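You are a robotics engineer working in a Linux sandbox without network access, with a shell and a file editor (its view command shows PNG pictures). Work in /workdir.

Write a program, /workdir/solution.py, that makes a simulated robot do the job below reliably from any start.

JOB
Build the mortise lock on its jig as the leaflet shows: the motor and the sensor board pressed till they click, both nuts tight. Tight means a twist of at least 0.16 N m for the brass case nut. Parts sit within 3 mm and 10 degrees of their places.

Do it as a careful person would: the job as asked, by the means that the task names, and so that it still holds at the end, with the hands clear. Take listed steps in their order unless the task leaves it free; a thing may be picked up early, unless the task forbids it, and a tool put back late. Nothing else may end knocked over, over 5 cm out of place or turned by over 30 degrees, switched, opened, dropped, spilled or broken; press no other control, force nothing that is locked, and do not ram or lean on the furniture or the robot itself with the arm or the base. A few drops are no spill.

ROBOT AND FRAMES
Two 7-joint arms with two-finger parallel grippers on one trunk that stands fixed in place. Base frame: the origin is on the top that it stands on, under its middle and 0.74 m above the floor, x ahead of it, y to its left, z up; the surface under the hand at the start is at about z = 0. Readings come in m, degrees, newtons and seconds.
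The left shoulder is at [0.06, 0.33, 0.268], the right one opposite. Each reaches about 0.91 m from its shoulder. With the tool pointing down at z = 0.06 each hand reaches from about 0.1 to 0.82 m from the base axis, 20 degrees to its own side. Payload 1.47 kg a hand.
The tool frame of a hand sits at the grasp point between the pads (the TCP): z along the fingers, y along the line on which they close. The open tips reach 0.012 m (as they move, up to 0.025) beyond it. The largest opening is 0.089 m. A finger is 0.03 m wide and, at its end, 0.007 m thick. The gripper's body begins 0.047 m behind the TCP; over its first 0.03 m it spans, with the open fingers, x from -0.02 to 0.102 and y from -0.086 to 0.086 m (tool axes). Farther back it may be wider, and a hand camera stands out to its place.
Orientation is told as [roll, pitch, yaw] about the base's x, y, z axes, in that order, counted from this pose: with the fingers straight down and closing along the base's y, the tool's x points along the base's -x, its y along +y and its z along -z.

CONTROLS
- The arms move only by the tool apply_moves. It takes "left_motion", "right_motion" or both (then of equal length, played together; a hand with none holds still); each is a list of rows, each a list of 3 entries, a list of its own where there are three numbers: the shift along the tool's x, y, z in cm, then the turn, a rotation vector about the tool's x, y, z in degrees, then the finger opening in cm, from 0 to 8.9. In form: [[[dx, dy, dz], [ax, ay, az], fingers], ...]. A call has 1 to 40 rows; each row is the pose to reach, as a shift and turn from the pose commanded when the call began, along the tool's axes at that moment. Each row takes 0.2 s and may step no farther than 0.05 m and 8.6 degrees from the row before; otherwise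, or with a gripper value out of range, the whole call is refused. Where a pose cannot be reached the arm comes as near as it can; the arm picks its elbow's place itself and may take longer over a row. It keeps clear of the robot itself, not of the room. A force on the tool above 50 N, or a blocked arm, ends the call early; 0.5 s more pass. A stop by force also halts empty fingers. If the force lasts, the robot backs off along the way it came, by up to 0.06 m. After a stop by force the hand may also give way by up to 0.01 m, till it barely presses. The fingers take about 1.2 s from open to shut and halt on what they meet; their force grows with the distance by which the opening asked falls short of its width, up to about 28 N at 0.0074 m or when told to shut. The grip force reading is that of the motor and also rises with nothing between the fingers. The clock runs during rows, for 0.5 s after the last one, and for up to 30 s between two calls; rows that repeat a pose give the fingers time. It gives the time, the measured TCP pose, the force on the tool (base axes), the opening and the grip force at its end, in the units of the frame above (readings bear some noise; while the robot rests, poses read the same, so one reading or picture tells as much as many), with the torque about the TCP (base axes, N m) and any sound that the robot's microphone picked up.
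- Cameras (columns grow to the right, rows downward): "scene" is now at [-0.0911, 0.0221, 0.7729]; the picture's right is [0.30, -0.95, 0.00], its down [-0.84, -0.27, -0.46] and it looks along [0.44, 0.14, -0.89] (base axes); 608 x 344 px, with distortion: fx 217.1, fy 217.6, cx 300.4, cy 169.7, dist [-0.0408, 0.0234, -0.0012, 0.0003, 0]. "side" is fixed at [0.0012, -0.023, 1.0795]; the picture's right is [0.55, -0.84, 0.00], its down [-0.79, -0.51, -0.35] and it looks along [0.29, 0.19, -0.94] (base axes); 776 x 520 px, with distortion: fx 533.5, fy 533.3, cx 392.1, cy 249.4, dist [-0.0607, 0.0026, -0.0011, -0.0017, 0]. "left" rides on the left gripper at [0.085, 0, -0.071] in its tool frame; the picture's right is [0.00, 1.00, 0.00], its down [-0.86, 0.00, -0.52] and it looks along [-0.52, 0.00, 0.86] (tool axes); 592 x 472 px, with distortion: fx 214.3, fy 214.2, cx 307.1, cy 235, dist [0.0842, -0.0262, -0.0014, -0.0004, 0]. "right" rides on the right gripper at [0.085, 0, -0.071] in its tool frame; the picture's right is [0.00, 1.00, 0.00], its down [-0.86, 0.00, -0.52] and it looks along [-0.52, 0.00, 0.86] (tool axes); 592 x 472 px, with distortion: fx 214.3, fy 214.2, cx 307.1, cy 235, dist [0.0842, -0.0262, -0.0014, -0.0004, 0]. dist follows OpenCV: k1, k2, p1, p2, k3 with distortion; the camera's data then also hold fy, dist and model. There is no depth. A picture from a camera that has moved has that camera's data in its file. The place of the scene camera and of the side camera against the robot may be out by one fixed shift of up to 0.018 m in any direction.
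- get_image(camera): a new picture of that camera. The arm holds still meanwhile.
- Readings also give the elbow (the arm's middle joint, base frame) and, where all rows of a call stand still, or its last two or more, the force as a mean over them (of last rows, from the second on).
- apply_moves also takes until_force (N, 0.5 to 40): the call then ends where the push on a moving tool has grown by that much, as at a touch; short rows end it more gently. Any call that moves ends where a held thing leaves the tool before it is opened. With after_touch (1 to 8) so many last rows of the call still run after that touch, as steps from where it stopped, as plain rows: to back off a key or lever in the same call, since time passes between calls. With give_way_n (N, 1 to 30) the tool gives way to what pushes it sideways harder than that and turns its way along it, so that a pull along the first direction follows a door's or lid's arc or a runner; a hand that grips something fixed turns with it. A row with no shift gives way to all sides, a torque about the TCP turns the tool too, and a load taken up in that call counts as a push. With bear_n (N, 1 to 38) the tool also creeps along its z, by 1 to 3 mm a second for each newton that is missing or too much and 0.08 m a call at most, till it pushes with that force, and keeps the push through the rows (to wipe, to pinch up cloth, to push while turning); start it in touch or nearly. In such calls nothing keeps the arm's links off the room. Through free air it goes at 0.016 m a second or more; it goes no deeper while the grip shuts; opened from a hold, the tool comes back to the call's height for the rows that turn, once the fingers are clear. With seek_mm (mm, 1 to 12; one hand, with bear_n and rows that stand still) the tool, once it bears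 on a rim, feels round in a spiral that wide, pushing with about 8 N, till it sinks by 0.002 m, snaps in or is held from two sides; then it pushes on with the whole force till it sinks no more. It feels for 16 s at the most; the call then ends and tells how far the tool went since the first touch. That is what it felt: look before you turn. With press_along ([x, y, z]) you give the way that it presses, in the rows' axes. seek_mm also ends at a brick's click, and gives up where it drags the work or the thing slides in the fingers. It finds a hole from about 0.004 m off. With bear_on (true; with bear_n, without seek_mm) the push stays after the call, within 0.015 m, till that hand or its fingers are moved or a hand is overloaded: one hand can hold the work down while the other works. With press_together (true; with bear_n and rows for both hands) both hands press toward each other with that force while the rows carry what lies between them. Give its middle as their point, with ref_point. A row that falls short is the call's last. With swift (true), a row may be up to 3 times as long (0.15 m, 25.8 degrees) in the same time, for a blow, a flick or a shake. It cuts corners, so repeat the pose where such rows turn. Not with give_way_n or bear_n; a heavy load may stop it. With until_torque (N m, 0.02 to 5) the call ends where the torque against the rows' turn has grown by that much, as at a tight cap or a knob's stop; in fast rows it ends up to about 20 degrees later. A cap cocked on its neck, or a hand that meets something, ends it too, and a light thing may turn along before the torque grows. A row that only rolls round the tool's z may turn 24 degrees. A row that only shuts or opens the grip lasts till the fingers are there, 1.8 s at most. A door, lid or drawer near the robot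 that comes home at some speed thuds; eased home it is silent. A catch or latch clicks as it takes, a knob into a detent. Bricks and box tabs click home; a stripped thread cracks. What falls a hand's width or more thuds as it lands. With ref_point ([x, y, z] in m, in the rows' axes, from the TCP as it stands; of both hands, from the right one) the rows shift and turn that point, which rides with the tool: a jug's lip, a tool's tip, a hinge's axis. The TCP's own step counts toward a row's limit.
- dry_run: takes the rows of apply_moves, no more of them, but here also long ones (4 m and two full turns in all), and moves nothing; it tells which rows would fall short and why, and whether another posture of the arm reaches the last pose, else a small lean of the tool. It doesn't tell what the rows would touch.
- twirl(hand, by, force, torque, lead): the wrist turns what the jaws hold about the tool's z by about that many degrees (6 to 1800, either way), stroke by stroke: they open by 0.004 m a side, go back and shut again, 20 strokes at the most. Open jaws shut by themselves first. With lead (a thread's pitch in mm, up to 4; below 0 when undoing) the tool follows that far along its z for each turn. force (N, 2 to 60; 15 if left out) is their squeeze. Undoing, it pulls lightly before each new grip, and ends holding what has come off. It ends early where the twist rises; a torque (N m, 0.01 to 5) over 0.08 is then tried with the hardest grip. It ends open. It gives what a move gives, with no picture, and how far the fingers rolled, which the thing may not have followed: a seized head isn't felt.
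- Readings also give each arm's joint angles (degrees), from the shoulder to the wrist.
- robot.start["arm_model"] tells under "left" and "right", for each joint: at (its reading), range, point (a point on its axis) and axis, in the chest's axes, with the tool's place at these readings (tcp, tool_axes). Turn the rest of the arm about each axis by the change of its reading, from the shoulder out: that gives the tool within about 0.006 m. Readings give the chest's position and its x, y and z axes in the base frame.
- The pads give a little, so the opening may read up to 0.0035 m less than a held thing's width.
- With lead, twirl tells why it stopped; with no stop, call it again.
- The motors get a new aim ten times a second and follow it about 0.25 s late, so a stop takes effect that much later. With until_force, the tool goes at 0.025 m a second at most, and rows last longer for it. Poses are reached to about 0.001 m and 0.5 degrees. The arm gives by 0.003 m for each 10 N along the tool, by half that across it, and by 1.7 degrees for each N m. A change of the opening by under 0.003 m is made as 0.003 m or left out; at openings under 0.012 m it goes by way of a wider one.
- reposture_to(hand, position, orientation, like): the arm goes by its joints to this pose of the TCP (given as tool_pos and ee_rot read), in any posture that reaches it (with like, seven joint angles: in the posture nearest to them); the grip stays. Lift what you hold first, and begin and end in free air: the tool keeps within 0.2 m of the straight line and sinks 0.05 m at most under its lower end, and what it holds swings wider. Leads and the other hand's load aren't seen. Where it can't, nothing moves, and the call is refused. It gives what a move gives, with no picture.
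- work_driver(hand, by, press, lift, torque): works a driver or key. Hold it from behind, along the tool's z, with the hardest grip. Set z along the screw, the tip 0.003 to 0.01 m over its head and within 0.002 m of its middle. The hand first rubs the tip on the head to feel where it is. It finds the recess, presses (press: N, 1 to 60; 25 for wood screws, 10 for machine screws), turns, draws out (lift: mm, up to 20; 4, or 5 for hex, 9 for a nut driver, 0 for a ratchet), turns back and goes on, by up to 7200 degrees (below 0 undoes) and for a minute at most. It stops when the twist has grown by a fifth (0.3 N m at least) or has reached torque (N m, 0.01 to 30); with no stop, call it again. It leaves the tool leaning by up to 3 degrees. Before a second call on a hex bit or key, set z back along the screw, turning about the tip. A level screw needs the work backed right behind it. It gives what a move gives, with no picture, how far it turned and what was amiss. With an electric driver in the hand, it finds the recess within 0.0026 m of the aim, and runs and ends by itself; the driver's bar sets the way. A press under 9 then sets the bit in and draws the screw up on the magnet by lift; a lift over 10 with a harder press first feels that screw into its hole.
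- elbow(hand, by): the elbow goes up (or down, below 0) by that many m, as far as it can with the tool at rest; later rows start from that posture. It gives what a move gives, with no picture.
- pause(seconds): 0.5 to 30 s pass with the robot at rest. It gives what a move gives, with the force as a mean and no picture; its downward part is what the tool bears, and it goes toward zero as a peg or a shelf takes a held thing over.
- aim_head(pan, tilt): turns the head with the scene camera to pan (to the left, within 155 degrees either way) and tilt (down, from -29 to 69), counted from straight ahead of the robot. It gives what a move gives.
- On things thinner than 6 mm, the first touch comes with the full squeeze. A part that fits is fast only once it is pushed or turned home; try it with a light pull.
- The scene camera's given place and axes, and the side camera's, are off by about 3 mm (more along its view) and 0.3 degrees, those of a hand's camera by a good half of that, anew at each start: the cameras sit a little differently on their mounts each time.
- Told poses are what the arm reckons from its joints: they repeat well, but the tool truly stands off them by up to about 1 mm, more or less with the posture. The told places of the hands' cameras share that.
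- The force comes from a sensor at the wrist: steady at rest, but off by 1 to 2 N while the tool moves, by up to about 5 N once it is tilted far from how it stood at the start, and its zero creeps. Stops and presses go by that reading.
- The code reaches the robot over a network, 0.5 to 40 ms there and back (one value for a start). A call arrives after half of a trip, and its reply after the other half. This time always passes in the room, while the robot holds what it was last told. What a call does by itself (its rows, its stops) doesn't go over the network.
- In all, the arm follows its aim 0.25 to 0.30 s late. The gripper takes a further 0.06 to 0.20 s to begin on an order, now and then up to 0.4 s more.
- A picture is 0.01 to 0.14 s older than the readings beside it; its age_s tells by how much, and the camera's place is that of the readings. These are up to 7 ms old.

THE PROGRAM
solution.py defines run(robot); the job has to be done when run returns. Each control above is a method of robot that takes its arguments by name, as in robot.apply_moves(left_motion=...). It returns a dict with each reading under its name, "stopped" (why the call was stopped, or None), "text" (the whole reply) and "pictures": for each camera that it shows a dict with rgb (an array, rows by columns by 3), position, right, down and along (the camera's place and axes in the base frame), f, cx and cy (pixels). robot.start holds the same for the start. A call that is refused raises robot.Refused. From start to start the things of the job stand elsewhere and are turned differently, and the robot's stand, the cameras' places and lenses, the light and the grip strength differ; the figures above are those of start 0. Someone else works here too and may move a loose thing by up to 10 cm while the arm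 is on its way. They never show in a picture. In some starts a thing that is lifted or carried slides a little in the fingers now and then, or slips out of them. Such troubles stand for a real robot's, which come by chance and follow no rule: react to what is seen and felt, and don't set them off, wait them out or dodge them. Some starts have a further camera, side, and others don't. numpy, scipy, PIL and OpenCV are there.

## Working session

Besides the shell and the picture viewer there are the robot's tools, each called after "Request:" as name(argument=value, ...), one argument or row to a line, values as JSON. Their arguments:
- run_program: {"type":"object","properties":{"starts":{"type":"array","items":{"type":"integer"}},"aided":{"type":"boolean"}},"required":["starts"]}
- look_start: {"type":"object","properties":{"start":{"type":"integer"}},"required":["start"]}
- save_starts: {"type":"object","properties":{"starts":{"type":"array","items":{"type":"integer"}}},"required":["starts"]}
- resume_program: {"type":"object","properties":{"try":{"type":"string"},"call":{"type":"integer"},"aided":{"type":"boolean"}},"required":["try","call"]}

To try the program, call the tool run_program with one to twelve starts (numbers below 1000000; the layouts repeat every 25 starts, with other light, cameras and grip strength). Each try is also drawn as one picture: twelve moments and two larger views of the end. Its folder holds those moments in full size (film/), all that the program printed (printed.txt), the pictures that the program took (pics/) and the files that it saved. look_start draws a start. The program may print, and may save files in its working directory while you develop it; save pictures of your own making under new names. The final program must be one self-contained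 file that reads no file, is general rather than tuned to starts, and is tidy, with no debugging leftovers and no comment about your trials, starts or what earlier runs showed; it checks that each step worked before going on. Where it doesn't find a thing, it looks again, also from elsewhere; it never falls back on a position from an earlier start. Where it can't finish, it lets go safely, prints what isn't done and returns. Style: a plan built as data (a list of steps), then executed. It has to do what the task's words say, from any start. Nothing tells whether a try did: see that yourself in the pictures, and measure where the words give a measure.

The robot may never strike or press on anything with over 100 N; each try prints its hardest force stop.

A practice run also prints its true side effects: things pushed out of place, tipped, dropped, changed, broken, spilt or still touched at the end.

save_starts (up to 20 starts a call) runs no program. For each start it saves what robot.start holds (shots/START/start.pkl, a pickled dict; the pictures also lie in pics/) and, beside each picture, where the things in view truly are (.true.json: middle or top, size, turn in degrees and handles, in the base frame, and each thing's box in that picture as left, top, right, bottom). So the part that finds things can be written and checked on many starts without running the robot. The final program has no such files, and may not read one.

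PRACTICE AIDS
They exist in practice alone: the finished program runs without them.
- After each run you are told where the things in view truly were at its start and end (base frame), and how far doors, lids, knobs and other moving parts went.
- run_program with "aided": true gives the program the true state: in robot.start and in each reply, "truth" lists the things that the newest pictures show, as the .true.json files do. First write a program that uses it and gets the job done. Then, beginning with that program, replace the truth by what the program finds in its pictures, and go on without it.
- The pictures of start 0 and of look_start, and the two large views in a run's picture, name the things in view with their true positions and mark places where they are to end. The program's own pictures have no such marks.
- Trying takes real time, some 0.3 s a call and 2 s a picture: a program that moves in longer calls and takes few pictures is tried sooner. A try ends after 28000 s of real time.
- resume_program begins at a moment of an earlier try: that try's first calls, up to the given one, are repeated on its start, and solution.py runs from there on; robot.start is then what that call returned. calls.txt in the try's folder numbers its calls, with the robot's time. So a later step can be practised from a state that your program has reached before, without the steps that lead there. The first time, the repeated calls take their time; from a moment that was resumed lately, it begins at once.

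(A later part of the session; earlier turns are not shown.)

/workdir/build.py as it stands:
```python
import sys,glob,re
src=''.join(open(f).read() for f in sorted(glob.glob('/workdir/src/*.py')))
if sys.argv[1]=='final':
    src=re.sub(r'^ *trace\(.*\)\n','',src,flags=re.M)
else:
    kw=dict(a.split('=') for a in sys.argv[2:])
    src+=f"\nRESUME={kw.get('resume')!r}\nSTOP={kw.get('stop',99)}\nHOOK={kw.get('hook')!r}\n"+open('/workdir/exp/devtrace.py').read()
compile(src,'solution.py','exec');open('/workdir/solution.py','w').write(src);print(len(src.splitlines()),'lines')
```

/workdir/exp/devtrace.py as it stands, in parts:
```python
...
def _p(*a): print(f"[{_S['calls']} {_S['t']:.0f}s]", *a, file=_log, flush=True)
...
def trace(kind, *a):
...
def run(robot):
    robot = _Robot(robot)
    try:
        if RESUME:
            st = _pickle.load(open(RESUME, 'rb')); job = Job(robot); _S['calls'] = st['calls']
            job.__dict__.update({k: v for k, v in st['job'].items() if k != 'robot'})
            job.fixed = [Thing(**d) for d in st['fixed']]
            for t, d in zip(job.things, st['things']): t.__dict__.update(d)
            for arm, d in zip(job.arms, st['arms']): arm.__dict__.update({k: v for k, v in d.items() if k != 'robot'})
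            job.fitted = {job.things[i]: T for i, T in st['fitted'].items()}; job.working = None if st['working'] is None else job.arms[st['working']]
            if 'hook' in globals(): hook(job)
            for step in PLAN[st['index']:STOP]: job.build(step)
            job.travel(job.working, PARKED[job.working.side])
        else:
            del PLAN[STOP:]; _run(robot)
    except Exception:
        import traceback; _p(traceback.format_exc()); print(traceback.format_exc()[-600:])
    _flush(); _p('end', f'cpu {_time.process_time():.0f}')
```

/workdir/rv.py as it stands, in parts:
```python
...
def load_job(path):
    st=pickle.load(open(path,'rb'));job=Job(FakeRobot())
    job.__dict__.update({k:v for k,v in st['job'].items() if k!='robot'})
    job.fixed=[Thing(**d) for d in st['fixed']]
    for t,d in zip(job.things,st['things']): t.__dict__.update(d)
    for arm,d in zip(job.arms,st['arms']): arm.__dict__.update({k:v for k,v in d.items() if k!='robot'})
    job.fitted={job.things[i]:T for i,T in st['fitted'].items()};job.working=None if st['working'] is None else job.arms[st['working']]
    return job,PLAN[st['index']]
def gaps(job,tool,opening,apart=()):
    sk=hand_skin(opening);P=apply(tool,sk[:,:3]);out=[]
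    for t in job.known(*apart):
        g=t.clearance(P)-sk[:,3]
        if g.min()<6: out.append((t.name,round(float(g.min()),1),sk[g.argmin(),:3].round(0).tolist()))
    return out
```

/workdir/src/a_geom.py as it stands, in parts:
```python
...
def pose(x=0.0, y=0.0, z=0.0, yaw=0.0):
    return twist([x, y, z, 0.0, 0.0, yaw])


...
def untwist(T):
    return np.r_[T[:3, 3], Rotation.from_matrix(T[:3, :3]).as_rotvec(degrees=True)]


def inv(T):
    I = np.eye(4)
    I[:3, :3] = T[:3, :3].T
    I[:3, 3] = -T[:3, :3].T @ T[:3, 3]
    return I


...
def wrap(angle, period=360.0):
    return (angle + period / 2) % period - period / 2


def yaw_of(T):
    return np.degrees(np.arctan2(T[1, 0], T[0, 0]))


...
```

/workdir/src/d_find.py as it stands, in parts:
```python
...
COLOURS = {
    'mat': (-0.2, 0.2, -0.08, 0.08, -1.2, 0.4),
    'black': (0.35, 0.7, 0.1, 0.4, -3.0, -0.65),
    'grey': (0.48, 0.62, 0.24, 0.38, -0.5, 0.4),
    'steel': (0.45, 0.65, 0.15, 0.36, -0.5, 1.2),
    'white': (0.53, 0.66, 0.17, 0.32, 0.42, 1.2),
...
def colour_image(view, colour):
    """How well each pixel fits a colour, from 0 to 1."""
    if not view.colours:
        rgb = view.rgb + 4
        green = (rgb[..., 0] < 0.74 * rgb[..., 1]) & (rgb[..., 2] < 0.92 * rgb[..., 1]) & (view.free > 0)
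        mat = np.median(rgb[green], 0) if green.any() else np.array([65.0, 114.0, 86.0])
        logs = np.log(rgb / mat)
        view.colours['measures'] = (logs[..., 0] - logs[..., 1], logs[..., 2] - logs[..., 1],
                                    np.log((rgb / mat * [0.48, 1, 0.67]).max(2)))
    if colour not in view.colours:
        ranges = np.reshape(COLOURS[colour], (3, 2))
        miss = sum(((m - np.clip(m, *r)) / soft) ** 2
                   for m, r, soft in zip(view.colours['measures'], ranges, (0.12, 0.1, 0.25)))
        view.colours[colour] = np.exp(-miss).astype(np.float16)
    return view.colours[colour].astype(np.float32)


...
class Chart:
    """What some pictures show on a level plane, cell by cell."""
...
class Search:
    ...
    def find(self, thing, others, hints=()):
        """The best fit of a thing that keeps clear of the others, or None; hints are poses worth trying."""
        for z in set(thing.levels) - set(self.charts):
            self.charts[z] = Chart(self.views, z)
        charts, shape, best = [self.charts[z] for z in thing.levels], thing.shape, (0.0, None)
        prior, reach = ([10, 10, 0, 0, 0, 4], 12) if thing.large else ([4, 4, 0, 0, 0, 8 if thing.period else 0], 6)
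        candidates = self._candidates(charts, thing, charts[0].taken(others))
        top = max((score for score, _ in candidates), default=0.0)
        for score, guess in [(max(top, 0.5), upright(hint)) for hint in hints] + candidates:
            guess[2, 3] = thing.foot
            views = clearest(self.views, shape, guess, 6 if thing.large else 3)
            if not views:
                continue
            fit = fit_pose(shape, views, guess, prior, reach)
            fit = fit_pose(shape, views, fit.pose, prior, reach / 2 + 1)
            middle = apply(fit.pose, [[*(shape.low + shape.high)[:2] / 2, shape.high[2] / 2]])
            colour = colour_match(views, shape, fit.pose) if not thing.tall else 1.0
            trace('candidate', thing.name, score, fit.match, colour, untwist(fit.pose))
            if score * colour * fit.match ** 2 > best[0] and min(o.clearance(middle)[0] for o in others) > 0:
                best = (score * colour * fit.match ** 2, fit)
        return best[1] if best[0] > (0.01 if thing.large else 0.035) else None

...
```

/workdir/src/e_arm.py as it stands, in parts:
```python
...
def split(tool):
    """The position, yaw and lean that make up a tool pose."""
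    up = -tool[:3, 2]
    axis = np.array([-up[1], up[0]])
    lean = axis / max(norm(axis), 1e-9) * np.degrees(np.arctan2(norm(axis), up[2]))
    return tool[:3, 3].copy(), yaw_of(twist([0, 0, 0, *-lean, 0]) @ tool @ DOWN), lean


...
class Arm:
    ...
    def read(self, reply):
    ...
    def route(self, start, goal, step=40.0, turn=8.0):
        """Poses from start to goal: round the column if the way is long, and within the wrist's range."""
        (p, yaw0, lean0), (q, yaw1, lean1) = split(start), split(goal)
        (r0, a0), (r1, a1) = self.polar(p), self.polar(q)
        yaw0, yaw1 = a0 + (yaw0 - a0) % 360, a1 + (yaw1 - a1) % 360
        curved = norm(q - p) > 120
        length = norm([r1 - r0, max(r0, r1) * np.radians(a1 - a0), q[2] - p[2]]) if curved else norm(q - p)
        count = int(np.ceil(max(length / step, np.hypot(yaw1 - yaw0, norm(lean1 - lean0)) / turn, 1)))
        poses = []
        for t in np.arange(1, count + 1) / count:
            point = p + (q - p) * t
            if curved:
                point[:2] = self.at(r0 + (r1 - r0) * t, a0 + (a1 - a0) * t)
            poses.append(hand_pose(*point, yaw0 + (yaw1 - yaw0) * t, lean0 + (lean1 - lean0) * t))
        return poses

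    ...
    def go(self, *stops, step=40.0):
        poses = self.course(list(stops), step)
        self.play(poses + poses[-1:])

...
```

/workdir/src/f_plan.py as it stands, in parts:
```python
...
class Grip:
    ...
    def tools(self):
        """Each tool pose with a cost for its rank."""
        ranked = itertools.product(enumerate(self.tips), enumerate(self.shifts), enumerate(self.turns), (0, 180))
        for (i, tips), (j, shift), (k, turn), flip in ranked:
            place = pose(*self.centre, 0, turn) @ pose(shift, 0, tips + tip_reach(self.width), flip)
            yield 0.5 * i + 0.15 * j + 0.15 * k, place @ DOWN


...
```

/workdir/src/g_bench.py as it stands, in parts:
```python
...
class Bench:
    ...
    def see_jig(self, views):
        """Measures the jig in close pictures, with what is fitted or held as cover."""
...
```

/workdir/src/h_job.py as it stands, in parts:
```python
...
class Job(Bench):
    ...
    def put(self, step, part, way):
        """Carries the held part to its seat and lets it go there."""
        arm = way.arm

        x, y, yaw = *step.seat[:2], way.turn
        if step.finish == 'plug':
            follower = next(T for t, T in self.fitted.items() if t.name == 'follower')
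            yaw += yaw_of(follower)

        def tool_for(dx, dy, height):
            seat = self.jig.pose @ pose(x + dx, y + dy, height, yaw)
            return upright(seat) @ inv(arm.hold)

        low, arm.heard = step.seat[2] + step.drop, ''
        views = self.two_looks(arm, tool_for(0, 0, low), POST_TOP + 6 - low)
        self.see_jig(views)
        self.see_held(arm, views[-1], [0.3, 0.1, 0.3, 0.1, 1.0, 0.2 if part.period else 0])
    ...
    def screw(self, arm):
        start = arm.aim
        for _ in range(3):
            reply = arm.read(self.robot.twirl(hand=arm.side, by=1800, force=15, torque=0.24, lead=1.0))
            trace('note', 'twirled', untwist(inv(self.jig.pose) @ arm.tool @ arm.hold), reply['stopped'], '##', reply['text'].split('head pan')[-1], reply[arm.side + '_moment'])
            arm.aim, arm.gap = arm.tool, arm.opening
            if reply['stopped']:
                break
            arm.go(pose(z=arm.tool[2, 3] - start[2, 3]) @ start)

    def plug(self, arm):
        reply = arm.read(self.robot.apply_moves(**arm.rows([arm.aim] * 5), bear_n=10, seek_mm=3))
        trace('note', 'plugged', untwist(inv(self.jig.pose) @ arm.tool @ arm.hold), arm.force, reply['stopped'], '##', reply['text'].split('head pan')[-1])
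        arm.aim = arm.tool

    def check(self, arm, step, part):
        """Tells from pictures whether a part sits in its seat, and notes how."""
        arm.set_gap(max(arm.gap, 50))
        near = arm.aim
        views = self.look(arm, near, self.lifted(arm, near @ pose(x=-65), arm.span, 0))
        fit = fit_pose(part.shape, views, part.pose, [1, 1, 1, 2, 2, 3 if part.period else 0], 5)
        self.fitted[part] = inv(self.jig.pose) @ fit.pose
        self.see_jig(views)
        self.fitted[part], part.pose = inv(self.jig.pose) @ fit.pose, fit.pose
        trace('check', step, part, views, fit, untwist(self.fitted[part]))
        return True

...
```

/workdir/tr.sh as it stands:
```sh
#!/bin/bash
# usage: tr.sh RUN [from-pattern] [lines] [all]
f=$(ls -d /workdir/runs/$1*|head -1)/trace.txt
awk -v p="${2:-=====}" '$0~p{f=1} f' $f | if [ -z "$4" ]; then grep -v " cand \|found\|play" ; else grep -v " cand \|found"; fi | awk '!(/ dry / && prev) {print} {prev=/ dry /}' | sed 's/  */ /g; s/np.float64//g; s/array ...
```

```bash
cd /workdir && W=200 ./tr.sh 016_start5 "===== 6" 42 all | grep -v " dry"; for k in 0 2 3 4 5; do echo "--- $k"; grep "held m" runs/016_start$k/trace.txt | python3 -c "
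import sys,re
for l in sys.stdin:
    m=re.search(r'm ([\d.]+).*?\[(.*?)\](?: err \[(.*?)\])?',l[l.index('held'):])
    e=[float(x) for x in m.group(3).split()] if m.group(3) else [0]*5
    x=[float(v) for v in m.group(2).split()]
    if float(m.group(1))<0.33 or max(abs(v) for v in e[:3])>1.8 or e[4]>1 or max(abs(v) for v in x)>1.5: print(' '.join(l.split()))
"; done
```

```text
[359 377s] ===== 6 copper tumbler 0 cpu 28
[360 377s] way left cost 3.05 open 35.9 [ 417.19 458.45 39.66 -176.95 0. ] [ 284.86 167.68 50.78 -179.93 0.25]
[364 382s] play left 11 [ 352.5 455. 69.1 -177. 0.22] miss [0.22 0. 0.56 0.05] F [ 0.1 0.2 -0.2] w 35.9
[368 384s] play left 3 [ 417.2 457.7 69.1 -177. 0.28] miss [-0.03 0.75 0.56 0.05] F [ 0.2 0.2 -0.6] w 35.9
[369 384s] see copper tumbler m 0.69 c 0.94 [431.4 457.16 16.88 0.08 -87.83] d [-0.1 0.45 0.88 0.08 -0.01 0.07] err [-0.68 -0.69 0.78 -0.83 0. ]
[370 386s] play left 7 {'until_force': 4.0} [ 417.4 459.3 46.5 -177.7 0.22] miss [ 0.09 -0.52 0.03 -0.13] F [ 0.4 0.6 -0.2] w 35.9
[371 387s] play left 4 {'until_force': 4.0} [ 417.6 457.8 40.7 -177.7 0.28] miss [ 0.24 0.99 -0.17 -0.13] F [ 0.2 0.6 -0.4] w 35.9
[372 388s] gripped 26.5 of 25.9 [ 0.3 0.7 -0.3] 28.4
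[373 388s] held m 0.68 n 354 [ 0.18 0.56 0.05 -0.01 -0.02 -0.58] err [-0.58 -0.65 0.64 0.88 0. ]
[374 390s] play left 3 [ 417.5 458.3 48.3 -177.7 0.42] miss [ 0.08 0.19 0.28 -0.09] F [ 0.2 0.3 -0.5] w 26.5
[375 391s] play left 3 [ 417.2 459.1 70.6 -178.2 0.1] miss [-0.19 -0.62 -0.02 0.41] F [ 0.3 0.6 -0.8] w 26.5
[378 393s] play left 15 stopped in row 6 (left hand): the held thing left the tool; the commanded pose is now the [ 377.1 296.8 89.7 -179.1 0.5] miss [ 156.24 -129.39 -13.62 -1.41] F [ 0. 0.6 -0.4] w 
[378 393s] note SETBACK the copper tumbler left the fingers
[380 395s] play left 5 [ 377. 296.8 119.8 -179.1 0.5] miss [ 0.06 -0.21 -0.1 -0. ] F [-0.1 0.3 -0.2] w 3.9
[380 395s] ===== 6 copper tumbler 1 cpu 29
[382 398s] play left 9 [391.4 294.6 219.6 123.9 0.14] miss [ 0.06 -0.06 0.4 0. ] F [ 0.5 0.6 -0.2] w 3.9
[386 402s] play left 14 [ 391.3 294.5 219.8 -135.9 0.1] miss [-0.1 0.07 0.2 -0.2 ] F [ 0.3 0.5 -0.3] w 3.9
[389 403s] way left cost 2.91 open 35.9 [384.42 359.27 39.66 175.93 0. ] [ 284.86 167.68 50.78 -179.93 0.25]
[393 406s] play left 8 [318.7 363.6 69.7 176. 0.22] miss [-0.87 0.35 -0.04 -0.07] F [ 0.4 0.5 -0.6] w 35.9
[397 409s] play left 3 [384.4 359.1 69.4 176. 0.22] miss [-0.01 0.17 0.26 -0.07] F [ 0.1 0.6 -0.6] w 35.9
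[398 409s] see copper tumbler m 0.39 c 0.73 [398.15 355.48 15.7 0.02 -91.39] d [-0.01 -0. -0.3 0. -0.02 -0.01] err [-1.8 -1.37 6.6 2.61 23. ]
[399 411s] play left 8 {'until_force': 4.0} [383.9 358.3 45.4 178.3 0.22] miss [-0.32 -0.32 -0.04 0.31] F [ 0.3 0.7 -0.6] w 35.9
[400 413s] play left 5 {'until_force': 4.0} [384.2 358.3 39.9 178.8 0.32] miss [-0.02 -0.33 -0.54 -0.19] F [ 0.3 0.5 -0.5] w 35.9
[401 414s] gripped 0.0 of 25.9 [ 0.3 0.7 -0.3] 22.7
[401 414s] note SETBACK the copper tumbler is not rightly between the fingers
[403 417s] play left 5 [383.7 358.1 69.8 178.8 0.32] miss [-0.46 -0.03 -0.28 -0.13] F [ 0.1 0.5 -0.7] w 3.9
[403 417s] ===== 6 copper tumbler 2 cpu 30
[404 417s] way left cost 2.91 open 35.9 [384.21 357.97 39.36 178.61 0. ] [ 284.86 167.68 50.78 -179.93 0.25]
[408 419s] play left 3 [319.8 359.6 68.8 178.8 0.1] miss [ 0.57 -0.05 0.55 -0.19] F [ 0.5 0.7 -0.6] w 35.9
[411 421s] play left 3 [384.5 357.3 69.5 178.7 0.2] miss [ 0.31 0.68 -0.14 -0.09] F [-0.1 0.7 -0.1] w 35.9
[412 421s] see copper tumbler m 0.39 c 0.74 [398.38 355.64 15.74 0.03 -92.1 ] d [-0.02 0.05 -0.26 -0.01 0.03 -0.08] err [-1.55 -1.21 6.64 1.9 23. ]
[413 423s] play left 7 {'until_force': 4.0} [384.4 357.8 45.4 177.7 0.2] miss [-0.05 0.51 0. 0.2 ] F [ 0.4 0. -0.3] w 35.9
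[414 424s] play left 5 {'until_force': 4.0} [384.3 358.7 39.2 177.7 0.22] miss [-0.18 -0.39 0.2 0.2 ] F [ 0.4 0.5 -0.4] w 35.9
[415 426s] gripped 0.0 of 25.9 [ 0.1 0.5 -0.5] 22.7
[415 426s] note SETBACK the copper tumbler is not rightly between the fingers
[417 428s] play left 5 [384.2 359. 69. 177.7 0. ] miss [-0.27 -0.55 0.34 0.14] F [ 0.3 0.7 -0.5] w 3.9
[417 428s] ===== 6 copper tumbler 3 cpu 30
[418 428s] way left cost 2.91 open 35.9 [384.46 358.3 39.4 177.9 0. ] [ 284.86 167.68 50.78 -179.93 0.25]
[422 431s] play left 3 [319.6 360.7 69.6 177.7 0.1] miss [ 0.08 -0.04 -0.19 0.2 ] F [ 0.2 0.5 -0.5] w 35.9
[425 432s] play left 3 [384.6 357.7 68.8 177.7 0. ] miss [0.15 0.57 0.6 0.2 ] F [ 0.5 0.1 -0.4] w 35.9
[426 432s] see copper tumbler m 0.38 c 0.74 [398.61 355.56 15.72 0.01 -91.62] d [-0. 0.01 -0.28 0. 0.01 -0.03] err [-1.33 -1.3 6.62 2.38 23. ]
[427 435s] play left 7 {'until_force': 4.0} [384.6 358.3 45.3 178.4 0. ] miss [-0.08 -0.2 0.08 -0.02] F [-0.1 0.7 -0.2] w 35.9
--- 0
[430 446s] held m 0.70 n 253 [ 0.09 0.01 0.19 -0.01 0.39 0.08] err [ 0.76 0.24 -2.18 0.55 0. ]
--- 2
[114 126s] held m 0.54 n 29 [-0.03 0.06 0.01 0. 0.01 -0.08] err [ -0.8 -0.26 -1.01 179.28 114. ]
[124 133s] held m 0.71 n 29 [-0.02 -0.01 0.01 0. 0.24 0. ] err [ -0.89 0.55 -1.13 179.68 114. ]
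[214 223s] held m 0.47 n 698 [-0.39 -0.11 0.61 0.02 -2.71 -0.13] err [ 1.55 -0.32 -2.97 0.25 0. ]
[263 280s] held m 0.32 n 312 [-0.49 0.18 -0.09 0. -0.04 0.66] err [-0.43 0.87 -1.87 -0.26 0. ]
[409 422s] held m 0.31 n 228 [-0.11 -0.11 -0.04 -0.01 0.01 -0.19]
[464 483s] held m 0.63 n 249 [ 0.13 -0.03 0.21 0.01 0.26 -0.13] err [ 0.94 -1.06 -2.17 0.01 0. ]
[509 536s] held m 0.21 n 123 [ 0.1 0.01 0.25 0. 0.26 -0. ] err [ -0.12 0.23 -0.08 -135.4 0. ]
--- 3
[106 124s] held m 0.25 n 79 [ 0.09 -0. 0.01 0. -0. -0.59] err [ -0.51 -0.16 0.26 -179.51 0. ]
[130 146s] held m 0.46 n 29 [-0.18 0.02 -0.02 -0. -0. -0.02] err [ -0.05 -0.16 -1.01 179.82 2. ]
[258 273s] held m 0.31 n 327 [-0.67 -0.04 -0.1 0. -0.02 0.81] err [-0.57 1.37 -1.84 -0.38 0. ]
--- 4
--- 5
[106 127s] held m 0.29 n 83 [ 0.1 -0. 0.01 0. -0. -0.49] err [-0.25 -0.02 -0.73 0.31 1. ]
[223 243s] held m 0.54 n 429 [ 0.14 -0.29 -0.11 0.01 -0.26 0.11] err [ 0.07 -1.86 -1.18 -0.11 0. ]
[268 294s] held m 0.45 n 314 [-0.32 0.19 -0.13 -0. -0.04 0.02] err [-2.02 0.05 -1.52 0.58 0. ]
[348 365s] held m 0.60 n 321 [ 0.56 -0.12 0.49 0. -1.65 -0.27] err [ 0.01 -0.25 1.62 0.31 3. ]
```

```bash
cd /workdir && cat > tmp/t1.py <<'E'
import sys;sys.path.insert(0,'/workdir')
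from rv import *
for r,n in (('016_start3',286),('016_start4',None)):
    fs=sorted(glob.glob(f'/workdir/runs/{r}/state_*.pkl'))
    for f in fs:
        job,step=load_job(f)
        if step.part=='brass tumbler': break
    part=[t for t in job.things if t.name==step.part][0]
    print(f,untwist(part.pose),[(t.name,untwist(T)) for t,T in job.fitted.items()])
    for rank,tool in step.grip.tools():
        seat=job.jig.pose@pose(*step.seat)@pose(z=step.drop)
        print(gaps(job,seat@tool,step.grip.width+4,[part]),gaps(job,part.pose@tool,step.grip.width+5,[part]))
E
python tmp/t1.py; for k in 0 2 3 4 5; do grep -h "lowered" runs/016_start$k/trace.txt | wc -l; done; grep -h "check" runs/016_start{0,2}/trace.txt | sed 's/  */ /g' | cut -c1-150
```

```text
/workdir/runs/016_start3/state_0286.pkl [412.19 369.08  16.     0.     0.   -93.38] [('spring', array([-68.97, -28.36,  -0.1 ,  -0.36,   0.49,  -0.  ])), ('latch bolt', array([-70.16,  17.58,   0.87,   0.1 ,  -0.16,  -0.05])), ('dead bolt', array([ 3.73,  5.04,  0.92,  0.36,  0.76, -0.04])), ('follower', array([-35.04,  -0.66,  -0.66,   0.29,  -1.64,   0.31]))]
[('jig', 3.1, [15.0, -20.0, 5.0]), ('dead bolt', -0.3, [-3.0, 13.0, 25.0]), ('follower', 4.3, [-8.0, 27.0, 18.0])] []
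[('jig', 3.1, [-15.0, 20.0, 5.0]), ('dead bolt', -0.3, [3.0, -13.0, 25.0]), ('follower', 4.3, [8.0, -27.0, 18.0])] []
[('jig', 4.5, [-13.0, 13.0, 25.0]), ('dead bolt', -0.3, [0.0, 13.0, 25.0]), ('follower', 2.8, [-8.0, 27.0, 18.0])] []
[('jig', 4.5, [-15.0, 13.0, 25.0]), ('dead bolt', -0.3, [-0.0, -13.0, 25.0]), ('follower', 2.8, [8.0, -27.0, 18.0])] []
/workdir/runs/016_start4/state_0270.pkl [415.57 350.68  16.    -0.     0.   -90.91] [('spring', array([-68.83, -27.  ,   0.19,   1.02,  -0.37, 179.81])), ('latch bolt', array([-70.17,  18.14,   1.11,   1.73,   0.06,   0.48])), ('dead bolt', array([ 3.65,  5.03,  0.52, -0.26,  0.47, -0.03])), ('follower', array([-35.32,  -1.39,  -0.77,  -0.88,  -2.12,  -0.31]))]
[('jig', 3.1, [15.0, -20.0, 5.0]), ('dead bolt', -0.2, [15.0, 13.0, 25.0]), ('follower', 4.3, [-8.0, 27.0, 18.0])] []
[('jig', 3.1, [-15.0, 20.0, 5.0]), ('dead bolt', -0.2, [-15.0, -13.0, 25.0]), ('follower', 4.3, [8.0, -27.0, 18.0])] []
[('jig', 4.5, [-5.0, 16.0, 25.0]), ('dead bolt', -0.2, [15.0, 13.0, 25.0]), ('follower', 2.8, [-8.0, 27.0, 18.0])] []
[('jig', 4.5, [-15.0, 16.0, 25.0]), ('dead bolt', -0.2, [-15.0, -13.0, 25.0]), ('follower', 2.8, [8.0, -27.0, 18.0])] []
16
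19
9
5
14
[127 146s] check spring m 0.78 [ -1.36 0.98 0.34 0.58 0.1 -179.97] err [ 0.21 0.49 -0.18 179.75 24. ]
[161 181s] check latch bolt m 0.64 [-0.03 0.9 -0.44 1.54 -0.7 -0.12] err [ 0.46 0.17 -1.01 -0.44 0. ]
[197 220s] check dead bolt m 0.77 [-0.07 -0.1 -0.43 0.91 -0.12 0.21] err [ 0.14 0.21 -0.74 -0.14 0. ]
[232 259s] check follower m 0.64 [ 0.34 -0.56 0.14 -0.05 -0.17 -0.48] err [ 0.1 -0.14 -0.23 -0.81 0. ]
[266 290s] check brass tumbler m 0.66 [ 0.09 0.2 1.37 2.34 -1.36 -0.49] err [ 0.42 -0.29 1.13 -0.83 0. ]
[301 321s] check blue tumbler m 0.73 [ 0.5 0.19 1.13 1.18 -0.2 -0.59] err [ 0.45 -0.84 0.91 0.08 0. ]
[336 351s] check copper tumbler m 0.70 [ 0.02 -0.46 0.67 2.04 -1.48 -0.51] err [-0.04 -0.23 0.39 -0.85 0. ]
[380 398s] check sensor board m 0.44 [ 0.06 -0.75 -0.44 3.95 -1.04 -0.25] 
[452 475s] check motor m 0.71 [-0.28 0.2 -1.95 -0.45 0.82 0.49] err [-0.7 0.64 -1.62 0.33 0. ]
[487 512s] check black gear m 0.50 [ -0.26 -0.78 1. 0.6 -0.79 -119.99] err [ -1.05 0.61 1.27 178.88 0. ]
[523 552s] check white gear m 0.60 [ 0.02 0.21 -0.41 2.33 -0.43 135.01] err [-0.5 -0.61 -0.19 7.76 0. ]
[556 587s] check sleeve m 0.75 [ 0.33 -1.61 0.41 -3.43 2.76 59.91] err [-0.29 0.55 0.09 4.67 0. ]
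[591 630s] check sleeve m 0.77 [ 0.27 0.65 0.22 0.77 0.01 60. ] err [ -0.39 -0.13 0.43 -157.38 0. ]
[625 664s] check cover m 0.67 [ 0.5 0.82 0.07 0.28 0.15 -0.23] err [ 0.65 -0.63 0.33 -0.5 0. ]
[135 145s] check spring m 0.53 [ -0.28 -0.08 0.15 0.05 -1.26 178.39] err [-0.24 0.17 -0.59 -1.73 90. ]
[191 198s] check latch bolt m 0.54 [ 0.41 0.15 0.44 -0.48 -0. -0.2 ] err [-0.4 -0.2 -0.38 -0.26 0. ]
[225 237s] check dead bolt m 0.65 [ 0.03 -0.01 -0.67 1.88 0.32 -0.06] err [-0.2 0.15 -1.15 -0.16 0. ]
[290 312s] check follower m 0.47 [ 0.9 -0.32 -0.74 -0.85 -2.06 -1.19] err [ 0.06 -0.59 -1.83 -1.32 0. ]
[325 345s] check brass tumbler m 0.56 [ 0.25 -0.02 0.75 1.46 0.41 0.35] err [ 0.1 -0.36 0.63 0.25 0. ]
[360 376s] check blue tumbler m 0.54 [ 0.11 0.07 0.47 1.55 -1.3 0.17] err [ 0.21 -0.28 0.29 0.03 0. ]
[395 407s] check copper tumbler m 0.59 [ 0.42 0.1 1.03 2.87 -1.05 -0.76] err [ 0.28 -0.7 0.81 0.1 0. ]
[438 458s] check sensor board m 0.38 [ 0.13 1. -0.15 10.12 -0.18 -0.24] 
[483 508s] check motor m 0.67 [-0.42 0.34 -1.96 -0.51 1.36 0.63] err [-0.58 -0.49 -1.61 0.26 0. ]
[520 550s] check black gear m 0.33 [ 0.17 0.53 1.8 -2.68 1.13 104.93] err [ 1.16 0.01 1.6 -135.12 0. ]
[554 582s] check white gear m 0.62 [ 0.12 -0.08 -0.53 0.13 0.39 89.98] err [ 0.16 -0.32 -0.25 171.92 0. ]
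[587 617s] check sleeve m 0.61 [-0.12 -0.18 0.27 -0.89 0.49 74.97] err [ 0.3 -0.37 -0.09 52.88 0. ]
[621 653s] check sleeve m 0.58 [ 0.12 0.3 0.16 0.62 0.08 44.95] err [ -0.14 -0.27 0.26 -83.26 0. ]
[658 697s] check cover m 0.70 [ 0.16 -0.89 0.07 -0.24 0.09 0.16] err [-0.08 -0.65 0.43 -0.25 0. ]
```

```bash
cd /workdir && python - <<'E'
s=open('src/e_arm.py').read()
s=s.replace('''        yaw0, yaw1 = a0 + (yaw0 - a0) % 360, a1 + (yaw1 - a1) % 360
''','''        about = 180 + (self.reply[f'{self.side}_joint angles'][6] if start is self.aim else 0)
        yaw0, yaw1 = a0 + about + wrap(yaw0 - a0 - about), a1 + (yaw1 - a1) % 360
''')
open('src/e_arm.py','w').write(s)
s=open('src/d_find.py').read()
s=s.replace('''        for z in set(thing.levels) - set(self.charts):
            self.charts[z] = Chart(self.views, z)
        charts, shape, best = [self.charts[z] for z in thing.levels], thing.shape, (0.0, None)
''','''        self.charts = {z: self.charts.get(z) or Chart(self.views, z) for z in thing.levels}
        charts, shape, best = list(self.charts.values()), thing.shape, (0.0, None)
''')
s=s.replace('''        view.colours['measures'] = (logs[..., 0] - logs[..., 1], logs[..., 2] - logs[..., 1],
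                                    np.log((rgb / mat * [0.48, 1, 0.67]).max(2)))
    if colour not in view.colours:
        ranges = np.reshape(COLOURS[colour], (3, 2))
        miss = sum(((m - np.clip(m, *r)) / soft) ** 2
                   for m, r, soft in zip(view.colours['measures'], ranges, (0.12, 0.1, 0.25)))
        view.colours[colour] = np.exp(-miss).astype(np.float16)
    return view.colours[colour].astype(np.float32)
''','''        view.colours['measures'] = np.array([logs[..., 0] - logs[..., 1], logs[..., 2] - logs[..., 1],
                                             np.log((rgb / mat * [0.48, 1, 0.67]).max(2))], np.float16)
    if colour not in view.colours:
        measures, ranges = view.colours['measures'].astype(np.float32), np.reshape(COLOURS[colour], (3, 2))
        miss = sum(((m - np.clip(m, *r)) / soft) ** 2 for m, r, soft in zip(measures, ranges, (0.12, 0.1, 0.25)))
        view.colours[colour] = (255 * np.exp(-miss)).astype(np.uint8)
    return view.colours[colour] / np.float32(255)
''')
open('src/d_find.py','w').write(s)
s=open('src/h_job.py').read()
s=s.replace('''reply['text'].split('head pan')[-1], reply[arm.side + '_moment'])''','''[l for l in reply['text'].split(chr(10)) if not l.startswith(('left_', 'right_', 'chest', 'head'))], reply[arm.side + '_moment'])''')
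s=s.replace('''reply['text'].split('head pan')[-1])''','''[l for l in reply['text'].split(chr(10)) if not l.startswith(('left_', 'right_', 'chest', 'head'))])''')
s=s.replace("for _ in range(3):\n            reply = arm.read(self.robot.twirl","for _ in range(4):\n            reply = arm.read(self.robot.twirl")
s=s.replace('''            arm.go(pose(z=arm.tool[2, 3] - start[2, 3]) @ start)
''','''            arm.go(pose(z=arm.tool[2, 3] - start[2, 3]) @ start)
        arm.width = arm.opening - 4.5
''')
s=s.replace('''        self.fitted[part] = inv(self.jig.pose) @ fit.pose
        self.see_jig(views)
        self.fitted[part], part.pose = inv(self.jig.pose) @ fit.pose, fit.pose
        trace('check', step, part, views, fit, untwist(self.fitted[part]))
''','''        self.fitted[part] = inv(self.jig.pose) @ part.pose
        self.see_jig(views)
        trace('check', step, part, views, fit, untwist(inv(self.jig.pose) @ fit.pose))
''')
s=s.replace('''        if step.finish == 'plug':
            follower = next(T for t, T in self.fitted.items() if t.name == 'follower')
            yaw += yaw_of(follower)
''','')
open('src/h_job.py','w').write(s)
s=open('exp/devtrace.py').read()
s=s.replace("_p('end', f'cpu {_time.process_time():.0f}')","import resource; _p('end', f'cpu {_time.process_time():.0f} mem {resource.getrusage(0).ru_maxrss >> 10}')")
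open('exp/devtrace.py','w').write(s)
E
python build.py dev
```

```text
1574 lines
```

Request:
run_program(
  starts=[3,4,6,7,8,10],
  aided=true,
)

```text
start 3: the program ran to its end; ended at 6 s after 2 calls; force stops 0; side effects: none; picture: runs/017_start3/film.png
truly, at the start (base frame, m): brass latch bolt middle [0.2, 0.282, 0.009], turned 59.0 degrees; red bolt spring middle [0.397, 0.246, 0.006], turned -178.0 degrees; bronze follower middle [0.322, 0.401, 0.01], turned 125.0 degrees; steel dead bolt middle [0.274, 0.602, 0.009], turned -170.0 degrees; brass tumbler plate middle [0.412, 0.372, 0.018], turned -93.0 degrees; blue tumbler plate middle [0.415, 0.424, 0.018], turned -93.0 degrees; copper tumbler plate middle [0.418, 0.475, 0.018], turned -93.0 degrees; large white gear middle [0.366, -0.022, 0.008], turned 58.0 degrees; small black gear middle [0.151, 0.203, 0.008], turned 59.0 degrees; yellow spacer sleeve middle [0.492, 0.188, 0.01], turned -161.0 degrees; yellow spacer sleeve middle [0.318, 0.496, 0.01], turned -171.0 degrees; mortise case cover middle [0.501, -0.126, 0.014], turned -8.0 degrees; square handle bar middle [0.442, 0.598, 0.04], turned -93.0 degrees; brass case nut middle [0.168, -0.225, 0.009], turned 113.0 degrees; brass case nut middle [0.425, 0.188, 0.009], turned 25.0 degrees; worm drive motor middle [0.169, 0.086, 0.008], turned -144.0 degrees
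truly, at the end (base frame, m): brass latch bolt middle [0.2, 0.282, 0.009], turned 59.0 degrees; red bolt spring middle [0.397, 0.246, 0.006], turned -178.0 degrees; bronze follower middle [0.322, 0.401, 0.01], turned 125.0 degrees; steel dead bolt middle [0.274, 0.602, 0.009], turned -170.0 degrees; brass tumbler plate middle [0.412, 0.372, 0.018], turned -93.0 degrees; blue tumbler plate middle [0.415, 0.424, 0.018], turned -93.0 degrees; copper tumbler plate middle [0.418, 0.475, 0.018], turned -93.0 degrees; large white gear middle [0.366, -0.022, 0.008], turned 58.0 degrees; small black gear middle [0.151, 0.203, 0.008], turned 59.0 degrees; yellow spacer sleeve middle [0.492, 0.188, 0.01], turned -161.0 degrees; yellow spacer sleeve middle [0.318, 0.496, 0.01], turned -171.0 degrees; mortise case cover middle [0.501, -0.126, 0.014], turned -8.0 degrees; square handle bar middle [0.442, 0.598, 0.04], turned -93.0 degrees; brass case nut middle [0.168, -0.225, 0.009], turned 113.0 degrees; brass case nut middle [0.425, 0.188, 0.009], turned 25.0 degrees; worm drive motor middle [0.169, 0.086, 0.008], turned -144.0 degrees
ceback (most recent call last):
  File "solution.py", line 1571, in run
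    del PLAN[STOP:]; _run(robot)
                     ~~~~^^^^^^^
  File "solution.py", line 1469, in run
    job.survey()
    ~~~~~~~~~~^^
  File "solution.py", line 1096, in survey
    arm.go(pose(z=20) @ arm.aim)
    ~~~~~~^^^^^^^^^^^^^^^^^^^^^^
  File "solution.py", line 857, in go
    self.play(poses + poses[-1:])
    ~~~~~~~~~^^^^^^^^^^^^^^^^^^^^
  File "solution.py", line 852, in play
    raise Setback(f'the {self.side} arm did not get through: {stopped}')
<run_path>.Setback: the right arm did not get through: None

start 4: the program ran to its end; ended at 5 s after 2 calls; force stops 0; side effects: none; picture: runs/017_start4/film.png
truly, at the start (base frame, m): brass latch bolt middle [0.465, 0.173, 0.009], turned -174.0 degrees; red bolt spring middle [0.477, 0.364, 0.006], turned -175.0 degrees; bronze follower middle [0.369, 0.647, 0.01], turned -86.0 degrees; steel dead bolt middle [0.256, 0.405, 0.009], turned 176.0 degrees; brass tumbler plate middle [0.415, 0.352, 0.018], turned -90.0 degrees; blue tumbler plate middle [0.415, 0.404, 0.018], turned -90.0 degrees; copper tumbler plate middle [0.415, 0.456, 0.018], turned -90.0 degrees; large white gear middle [0.207, 0.02, 0.008], turned 51.0 degrees; small black gear middle [0.2, 0.099, 0.008], turned 36.0 degrees; yellow spacer sleeve middle [0.335, 0.353, 0.01], turned -39.0 degrees; yellow spacer sleeve middle [0.433, 0.236, 0.01], turned 145.0 degrees; mortise case cover middle [0.472, -0.129, 0.014], turned 173.0 degrees; square handle bar middle [0.433, 0.58, 0.04], turned -90.0 degrees; brass case nut middle [0.447, 0.044, 0.009], turned 21.0 degrees; brass case nut middle [0.121, -0.064, 0.009], turned -114.0 degrees; worm drive motor middle [0.124, 0.248, 0.008], turned 3.0 degrees
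truly, at the end (base frame, m): brass latch bolt middle [0.465, 0.173, 0.009], turned -174.0 degrees; red bolt spring middle [0.477, 0.364, 0.006], turned -175.0 degrees; bronze follower middle [0.369, 0.647, 0.01], turned -86.0 degrees; steel dead bolt middle [0.256, 0.405, 0.009], turned 176.0 degrees; brass tumbler plate middle [0.415, 0.352, 0.018], turned -90.0 degrees; blue tumbler plate middle [0.415, 0.404, 0.018], turned -90.0 degrees; copper tumbler plate middle [0.415, 0.456, 0.018], turned -90.0 degrees; large white gear middle [0.207, 0.02, 0.008], turned 51.0 degrees; small black gear middle [0.2, 0.099, 0.008], turned 36.0 degrees; yellow spacer sleeve middle [0.335, 0.353, 0.01], turned -39.0 degrees; yellow spacer sleeve middle [0.433, 0.236, 0.01], turned 145.0 degrees; mortise case cover middle [0.472, -0.129, 0.014], turned 173.0 degrees; square handle bar middle [0.433, 0.58, 0.04], turned -90.0 degrees; brass case nut middle [0.447, 0.044, 0.009], turned 21.0 degrees; brass case nut middle [0.121, -0.064, 0.009], turned -114.0 degrees; worm drive motor middle [0.124, 0.248, 0.008], turned 3.0 degrees
ceback (most recent call last):
  File "solution.py", line 1571, in run
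    del PLAN[STOP:]; _run(robot)
                     ~~~~^^^^^^^
  File "solution.py", line 1469, in run
    job.survey()
    ~~~~~~~~~~^^
  File "solution.py", line 1096, in survey
    arm.go(pose(z=20) @ arm.aim)
    ~~~~~~^^^^^^^^^^^^^^^^^^^^^^
  File "solution.py", line 857, in go
    self.play(poses + poses[-1:])
    ~~~~~~~~~^^^^^^^^^^^^^^^^^^^^
  File "solution.py", line 852, in play
    raise Setback(f'the {self.side} arm did not get through: {stopped}')
<run_path>.Setback: the right arm did not get through: None

start 6: the program ran to its end; ended at 5 s after 2 calls; force stops 0; side effects: none; picture: runs/017_start6/film.png
truly, at the start (base frame, m): brass latch bolt middle [0.453, 0.128, 0.009], turned -120.0 degrees; red bolt spring middle [0.498, 0.606, 0.006], turned 66.0 degrees; bronze follower middle [0.215, 0.293, 0.01], turned -114.0 degrees; steel dead bolt middle [0.228, 0.475, 0.009], turned -132.0 degrees; brass tumbler plate middle [0.415, 0.352, 0.018], turned -90.0 degrees; blue tumbler plate middle [0.415, 0.404, 0.018], turned -90.0 degrees; copper tumbler plate middle [0.415, 0.456, 0.018], turned -90.0 degrees; large white gear middle [0.421, 0.024, 0.008], turned 78.0 degrees; small black gear middle [0.293, -0.034, 0.008], turned 43.0 degrees; yellow spacer sleeve middle [0.338, 0.341, 0.01], turned -160.0 degrees; yellow spacer sleeve middle [0.303, 0.352, 0.01], turned 89.0 degrees; mortise case cover middle [0.477, -0.166, 0.014], turned -69.0 degrees; square handle bar middle [0.433, 0.58, 0.04], turned -90.0 degrees; brass case nut middle [0.329, -0.259, 0.009], turned 2.0 degrees; brass case nut middle [0.366, 0.004, 0.009], turned -153.0 degrees; worm drive motor middle [0.477, -0.003, 0.008], turned -20.0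 degrees
truly, at the end (base frame, m): brass latch bolt middle [0.453, 0.128, 0.009], turned -120.0 degrees; red bolt spring middle [0.498, 0.606, 0.006], turned 66.0 degrees; bronze follower middle [0.215, 0.293, 0.01], turned -114.0 degrees; steel dead bolt middle [0.228, 0.475, 0.009], turned -132.0 degrees; brass tumbler plate middle [0.415, 0.352, 0.018], turned -90.0 degrees; blue tumbler plate middle [0.415, 0.404, 0.018], turned -90.0 degrees; copper tumbler plate middle [0.415, 0.456, 0.018], turned -90.0 degrees; large white gear middle [0.421, 0.024, 0.008], turned 78.0 degrees; small black gear middle [0.293, -0.034, 0.008], turned 43.0 degrees; yellow spacer sleeve middle [0.338, 0.341, 0.01], turned -160.0 degrees; yellow spacer sleeve middle [0.303, 0.352, 0.01], turned 89.0 degrees; mortise case cover middle [0.477, -0.166, 0.014], turned -69.0 degrees; square handle bar middle [0.433, 0.58, 0.04], turned -90.0 degrees; brass case nut middle [0.329, -0.259, 0.009], turned 2.0 degrees; brass case nut middle [0.366, 0.004, 0.009], turned -153.0 degrees; worm drive motor middle [0.477, -0.003, 0.008], turned -20.0 degrees
ceback (most recent call last):
  File "solution.py", line 1571, in run
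    del PLAN[STOP:]; _run(robot)
                     ~~~~^^^^^^^
  File "solution.py", line 1469, in run
    job.survey()
    ~~~~~~~~~~^^
  File "solution.py", line 1096, in survey
    arm.go(pose(z=20) @ arm.aim)
    ~~~~~~^^^^^^^^^^^^^^^^^^^^^^
  File "solution.py", line 857, in go
    self.play(poses + poses[-1:])
    ~~~~~~~~~^^^^^^^^^^^^^^^^^^^^
  File "solution.py", line 852, in play
    raise Setback(f'the {self.side} arm did not get through: {stopped}')
<run_path>.Setback: the right arm did not get through: None

start 7: the program ran to its end; ended at 6 s after 2 calls; force stops 0; side effects: none; picture: runs/017_start7/film.png
truly, at the start (base frame, m): brass latch bolt middle [0.175, 0.238, 0.009], turned -114.0 degrees; red bolt spring middle [0.152, 0.329, 0.006], turned -179.0 degrees; bronze follower middle [0.284, 0.309, 0.01], turned 57.0 degrees; steel dead bolt middle [0.41, 0.65, 0.009], turned -62.0 degrees; brass tumbler plate middle [0.397, 0.354, 0.018], turned -87.0 degrees; blue tumbler plate middle [0.394, 0.406, 0.018], turned -87.0 degrees; copper tumbler plate middle [0.391, 0.458, 0.018], turned -87.0 degrees; large white gear middle [0.369, -0.027, 0.008], turned -2.0 degrees; small black gear middle [0.299, -0.084, 0.008], turned -58.0 degrees; yellow spacer sleeve middle [0.232, 0.54, 0.01], turned 73.0 degrees; yellow spacer sleeve middle [0.483, 0.45, 0.01], turned 103.0 degrees; mortise case cover middle [0.363, -0.294, 0.014], turned -112.0 degrees; square handle bar middle [0.403, 0.582, 0.04], turned -87.0 degrees; brass case nut middle [0.385, -0.08, 0.009], turned -72.0 degrees; brass case nut middle [0.146, 0.124, 0.009], turned -54.0 degrees; worm drive motor middle [0.435, -0.036, 0.008], turned -84.0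 degrees
truly, at the end (base frame, m): brass latch bolt middle [0.175, 0.238, 0.009], turned -114.0 degrees; red bolt spring middle [0.152, 0.329, 0.006], turned -179.0 degrees; bronze follower middle [0.284, 0.309, 0.01], turned 57.0 degrees; steel dead bolt middle [0.41, 0.65, 0.009], turned -62.0 degrees; brass tumbler plate middle [0.397, 0.354, 0.018], turned -87.0 degrees; blue tumbler plate middle [0.394, 0.406, 0.018], turned -87.0 degrees; copper tumbler plate middle [0.391, 0.458, 0.018], turned -87.0 degrees; large white gear middle [0.369, -0.027, 0.008], turned -2.0 degrees; small black gear middle [0.299, -0.084, 0.008], turned -58.0 degrees; yellow spacer sleeve middle [0.232, 0.54, 0.01], turned 73.0 degrees; yellow spacer sleeve middle [0.483, 0.45, 0.01], turned 103.0 degrees; mortise case cover middle [0.363, -0.294, 0.014], turned -112.0 degrees; square handle bar middle [0.403, 0.582, 0.04], turned -87.0 degrees; brass case nut middle [0.385, -0.08, 0.009], turned -72.0 degrees; brass case nut middle [0.146, 0.124, 0.009], turned -54.0 degrees; worm drive motor middle [0.435, -0.036, 0.008], turned -84.0 degrees
ceback (most recent call last):
  File "solution.py", line 1571, in run
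    del PLAN[STOP:]; _run(robot)
                     ~~~~^^^^^^^
  File "solution.py", line 1469, in run
    job.survey()
    ~~~~~~~~~~^^
  File "solution.py", line 1096, in survey
    arm.go(pose(z=20) @ arm.aim)
    ~~~~~~^^^^^^^^^^^^^^^^^^^^^^
  File "solution.py", line 857, in go
    self.play(poses + poses[-1:])
    ~~~~~~~~~^^^^^^^^^^^^^^^^^^^^
  File "solution.py", line 852, in play
    raise Setback(f'the {self.side} arm did not get through: {stopped}')
<run_path>.Setback: the right arm did not get through: None

start 8: the program ran to its end; ended at 6 s after 2 calls; force stops 0; side effects: none; picture: runs/017_start8/film.png
truly, at the start (base frame, m): brass latch bolt middle [0.33, 0.536, 0.009], turned -21.0 degrees; red bolt spring middle [0.293, 0.393, 0.006], turned 176.0 degrees; bronze follower middle [0.141, 0.231, 0.01], turned -6.0 degrees; steel dead bolt middle [0.497, 0.693, 0.009], turned 149.0 degrees; brass tumbler plate middle [0.407, 0.354, 0.018], turned -90.0 degrees; blue tumbler plate middle [0.408, 0.406, 0.018], turned -90.0 degrees; copper tumbler plate middle [0.408, 0.458, 0.018], turned -90.0 degrees; large white gear middle [0.199, 0.089, 0.008], turned 83.0 degrees; small black gear middle [0.42, 0.157, 0.008], turned -108.0 degrees; yellow spacer sleeve middle [0.504, 0.43, 0.01], turned -111.0 degrees; yellow spacer sleeve middle [0.485, 0.532, 0.01], turned 41.0 degrees; mortise case cover middle [0.499, -0.213, 0.014], turned 84.0 degrees; square handle bar middle [0.426, 0.582, 0.04], turned -90.0 degrees; brass case nut middle [0.201, -0.025, 0.009], turned -79.0 degrees; brass case nut middle [0.381, -0.166, 0.009], turned 118.0 degrees; worm drive motor middle [0.27, -0.173, 0.008], turned 129.0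 degrees
truly, at the end (base frame, m): brass latch bolt middle [0.33, 0.536, 0.009], turned -21.0 degrees; red bolt spring middle [0.293, 0.393, 0.006], turned 176.0 degrees; bronze follower middle [0.141, 0.231, 0.01], turned -6.0 degrees; steel dead bolt middle [0.497, 0.693, 0.009], turned 149.0 degrees; brass tumbler plate middle [0.407, 0.354, 0.018], turned -90.0 degrees; blue tumbler plate middle [0.408, 0.406, 0.018], turned -90.0 degrees; copper tumbler plate middle [0.408, 0.458, 0.018], turned -90.0 degrees; large white gear middle [0.199, 0.089, 0.008], turned 83.0 degrees; small black gear middle [0.42, 0.157, 0.008], turned -108.0 degrees; yellow spacer sleeve middle [0.504, 0.43, 0.01], turned -111.0 degrees; yellow spacer sleeve middle [0.485, 0.532, 0.01], turned 41.0 degrees; mortise case cover middle [0.499, -0.213, 0.014], turned 84.0 degrees; square handle bar middle [0.426, 0.582, 0.04], turned -90.0 degrees; brass case nut middle [0.201, -0.025, 0.009], turned -79.0 degrees; brass case nut middle [0.381, -0.166, 0.009], turned 118.0 degrees; worm drive motor middle [0.27, -0.173, 0.008], turned 129.0 degrees
ceback (most recent call last):
  File "solution.py", line 1571, in run
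    del PLAN[STOP:]; _run(robot)
                     ~~~~^^^^^^^
  File "solution.py", line 1469, in run
    job.survey()
    ~~~~~~~~~~^^
  File "solution.py", line 1096, in survey
    arm.go(pose(z=20) @ arm.aim)
    ~~~~~~^^^^^^^^^^^^^^^^^^^^^^
  File "solution.py", line 857, in go
    self.play(poses + poses[-1:])
    ~~~~~~~~~^^^^^^^^^^^^^^^^^^^^
  File "solution.py", line 852, in play
    raise Setback(f'the {self.side} arm did not get through: {stopped}')
<run_path>.Setback: the right arm did not get through: None

start 10: the program ran to its end; ended at 6 s after 2 calls; force stops 0; side effects: none; picture: runs/017_start10/film.png
truly, at the start (base frame, m): brass latch bolt middle [0.41, 0.131, 0.009], turned -113.0 degrees; red bolt spring middle [0.475, 0.504, 0.006], turned 16.0 degrees; bronze follower middle [0.315, 0.501, 0.01], turned -11.0 degrees; steel dead bolt middle [0.192, 0.482, 0.009], turned 0.0 degrees; brass tumbler plate middle [0.4, 0.336, 0.018], turned -89.0 degrees; blue tumbler plate middle [0.399, 0.388, 0.018], turned -89.0 degrees; copper tumbler plate middle [0.398, 0.44, 0.018], turned -89.0 degrees; large white gear middle [0.45, 0.267, 0.008], turned 49.0 degrees; small black gear middle [0.176, 0.256, 0.008], turned -141.0 degrees; yellow spacer sleeve middle [0.251, 0.436, 0.01], turned 60.0 degrees; yellow spacer sleeve middle [0.524, 0.588, 0.01], turned 146.0 degrees; mortise case cover middle [0.415, -0.175, 0.014], turned -34.0 degrees; square handle bar middle [0.414, 0.564, 0.04], turned -89.0 degrees; brass case nut middle [0.402, 0.014, 0.009], turned -115.0 degrees; brass case nut middle [0.206, 0.086, 0.009], turned -173.0 degrees; worm drive motor middle [0.135, 0.07, 0.008], turned 5.0 degrees
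truly, at the end (base frame, m): brass latch bolt middle [0.41, 0.131, 0.009], turned -113.0 degrees; red bolt spring middle [0.475, 0.504, 0.006], turned 16.0 degrees; bronze follower middle [0.315, 0.501, 0.01], turned -11.0 degrees; steel dead bolt middle [0.192, 0.482, 0.009], turned 0.0 degrees; brass tumbler plate middle [0.4, 0.336, 0.018], turned -89.0 degrees; blue tumbler plate middle [0.399, 0.388, 0.018], turned -89.0 degrees; copper tumbler plate middle [0.398, 0.44, 0.018], turned -89.0 degrees; large white gear middle [0.45, 0.267, 0.008], turned 49.0 degrees; small black gear middle [0.176, 0.256, 0.008], turned -141.0 degrees; yellow spacer sleeve middle [0.251, 0.436, 0.01], turned 60.0 degrees; yellow spacer sleeve middle [0.524, 0.588, 0.01], turned 146.0 degrees; mortise case cover middle [0.415, -0.175, 0.014], turned -34.0 degrees; square handle bar middle [0.414, 0.564, 0.04], turned -89.0 degrees; brass case nut middle [0.402, 0.014, 0.009], turned -115.0 degrees; brass case nut middle [0.206, 0.086, 0.009], turned -173.0 degrees; worm drive motor middle [0.135, 0.07, 0.008], turned 5.0 degrees
ceback (most recent call last):
  File "solution.py", line 1571, in run
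    del PLAN[STOP:]; _run(robot)
                     ~~~~^^^^^^^
  File "solution.py", line 1469, in run
    job.survey()
    ~~~~~~~~~~^^
  File "solution.py", line 1096, in survey
    arm.go(pose(z=20) @ arm.aim)
    ~~~~~~^^^^^^^^^^^^^^^^^^^^^^
  File "solution.py", line 857, in go
    self.play(poses + poses[-1:])
    ~~~~~~~~~^^^^^^^^^^^^^^^^^^^^
  File "solution.py", line 852, in play
    raise Setback(f'the {self.side} arm did not get through: {stopped}')
<run_path>.Setback: the right arm did not get through: None
```

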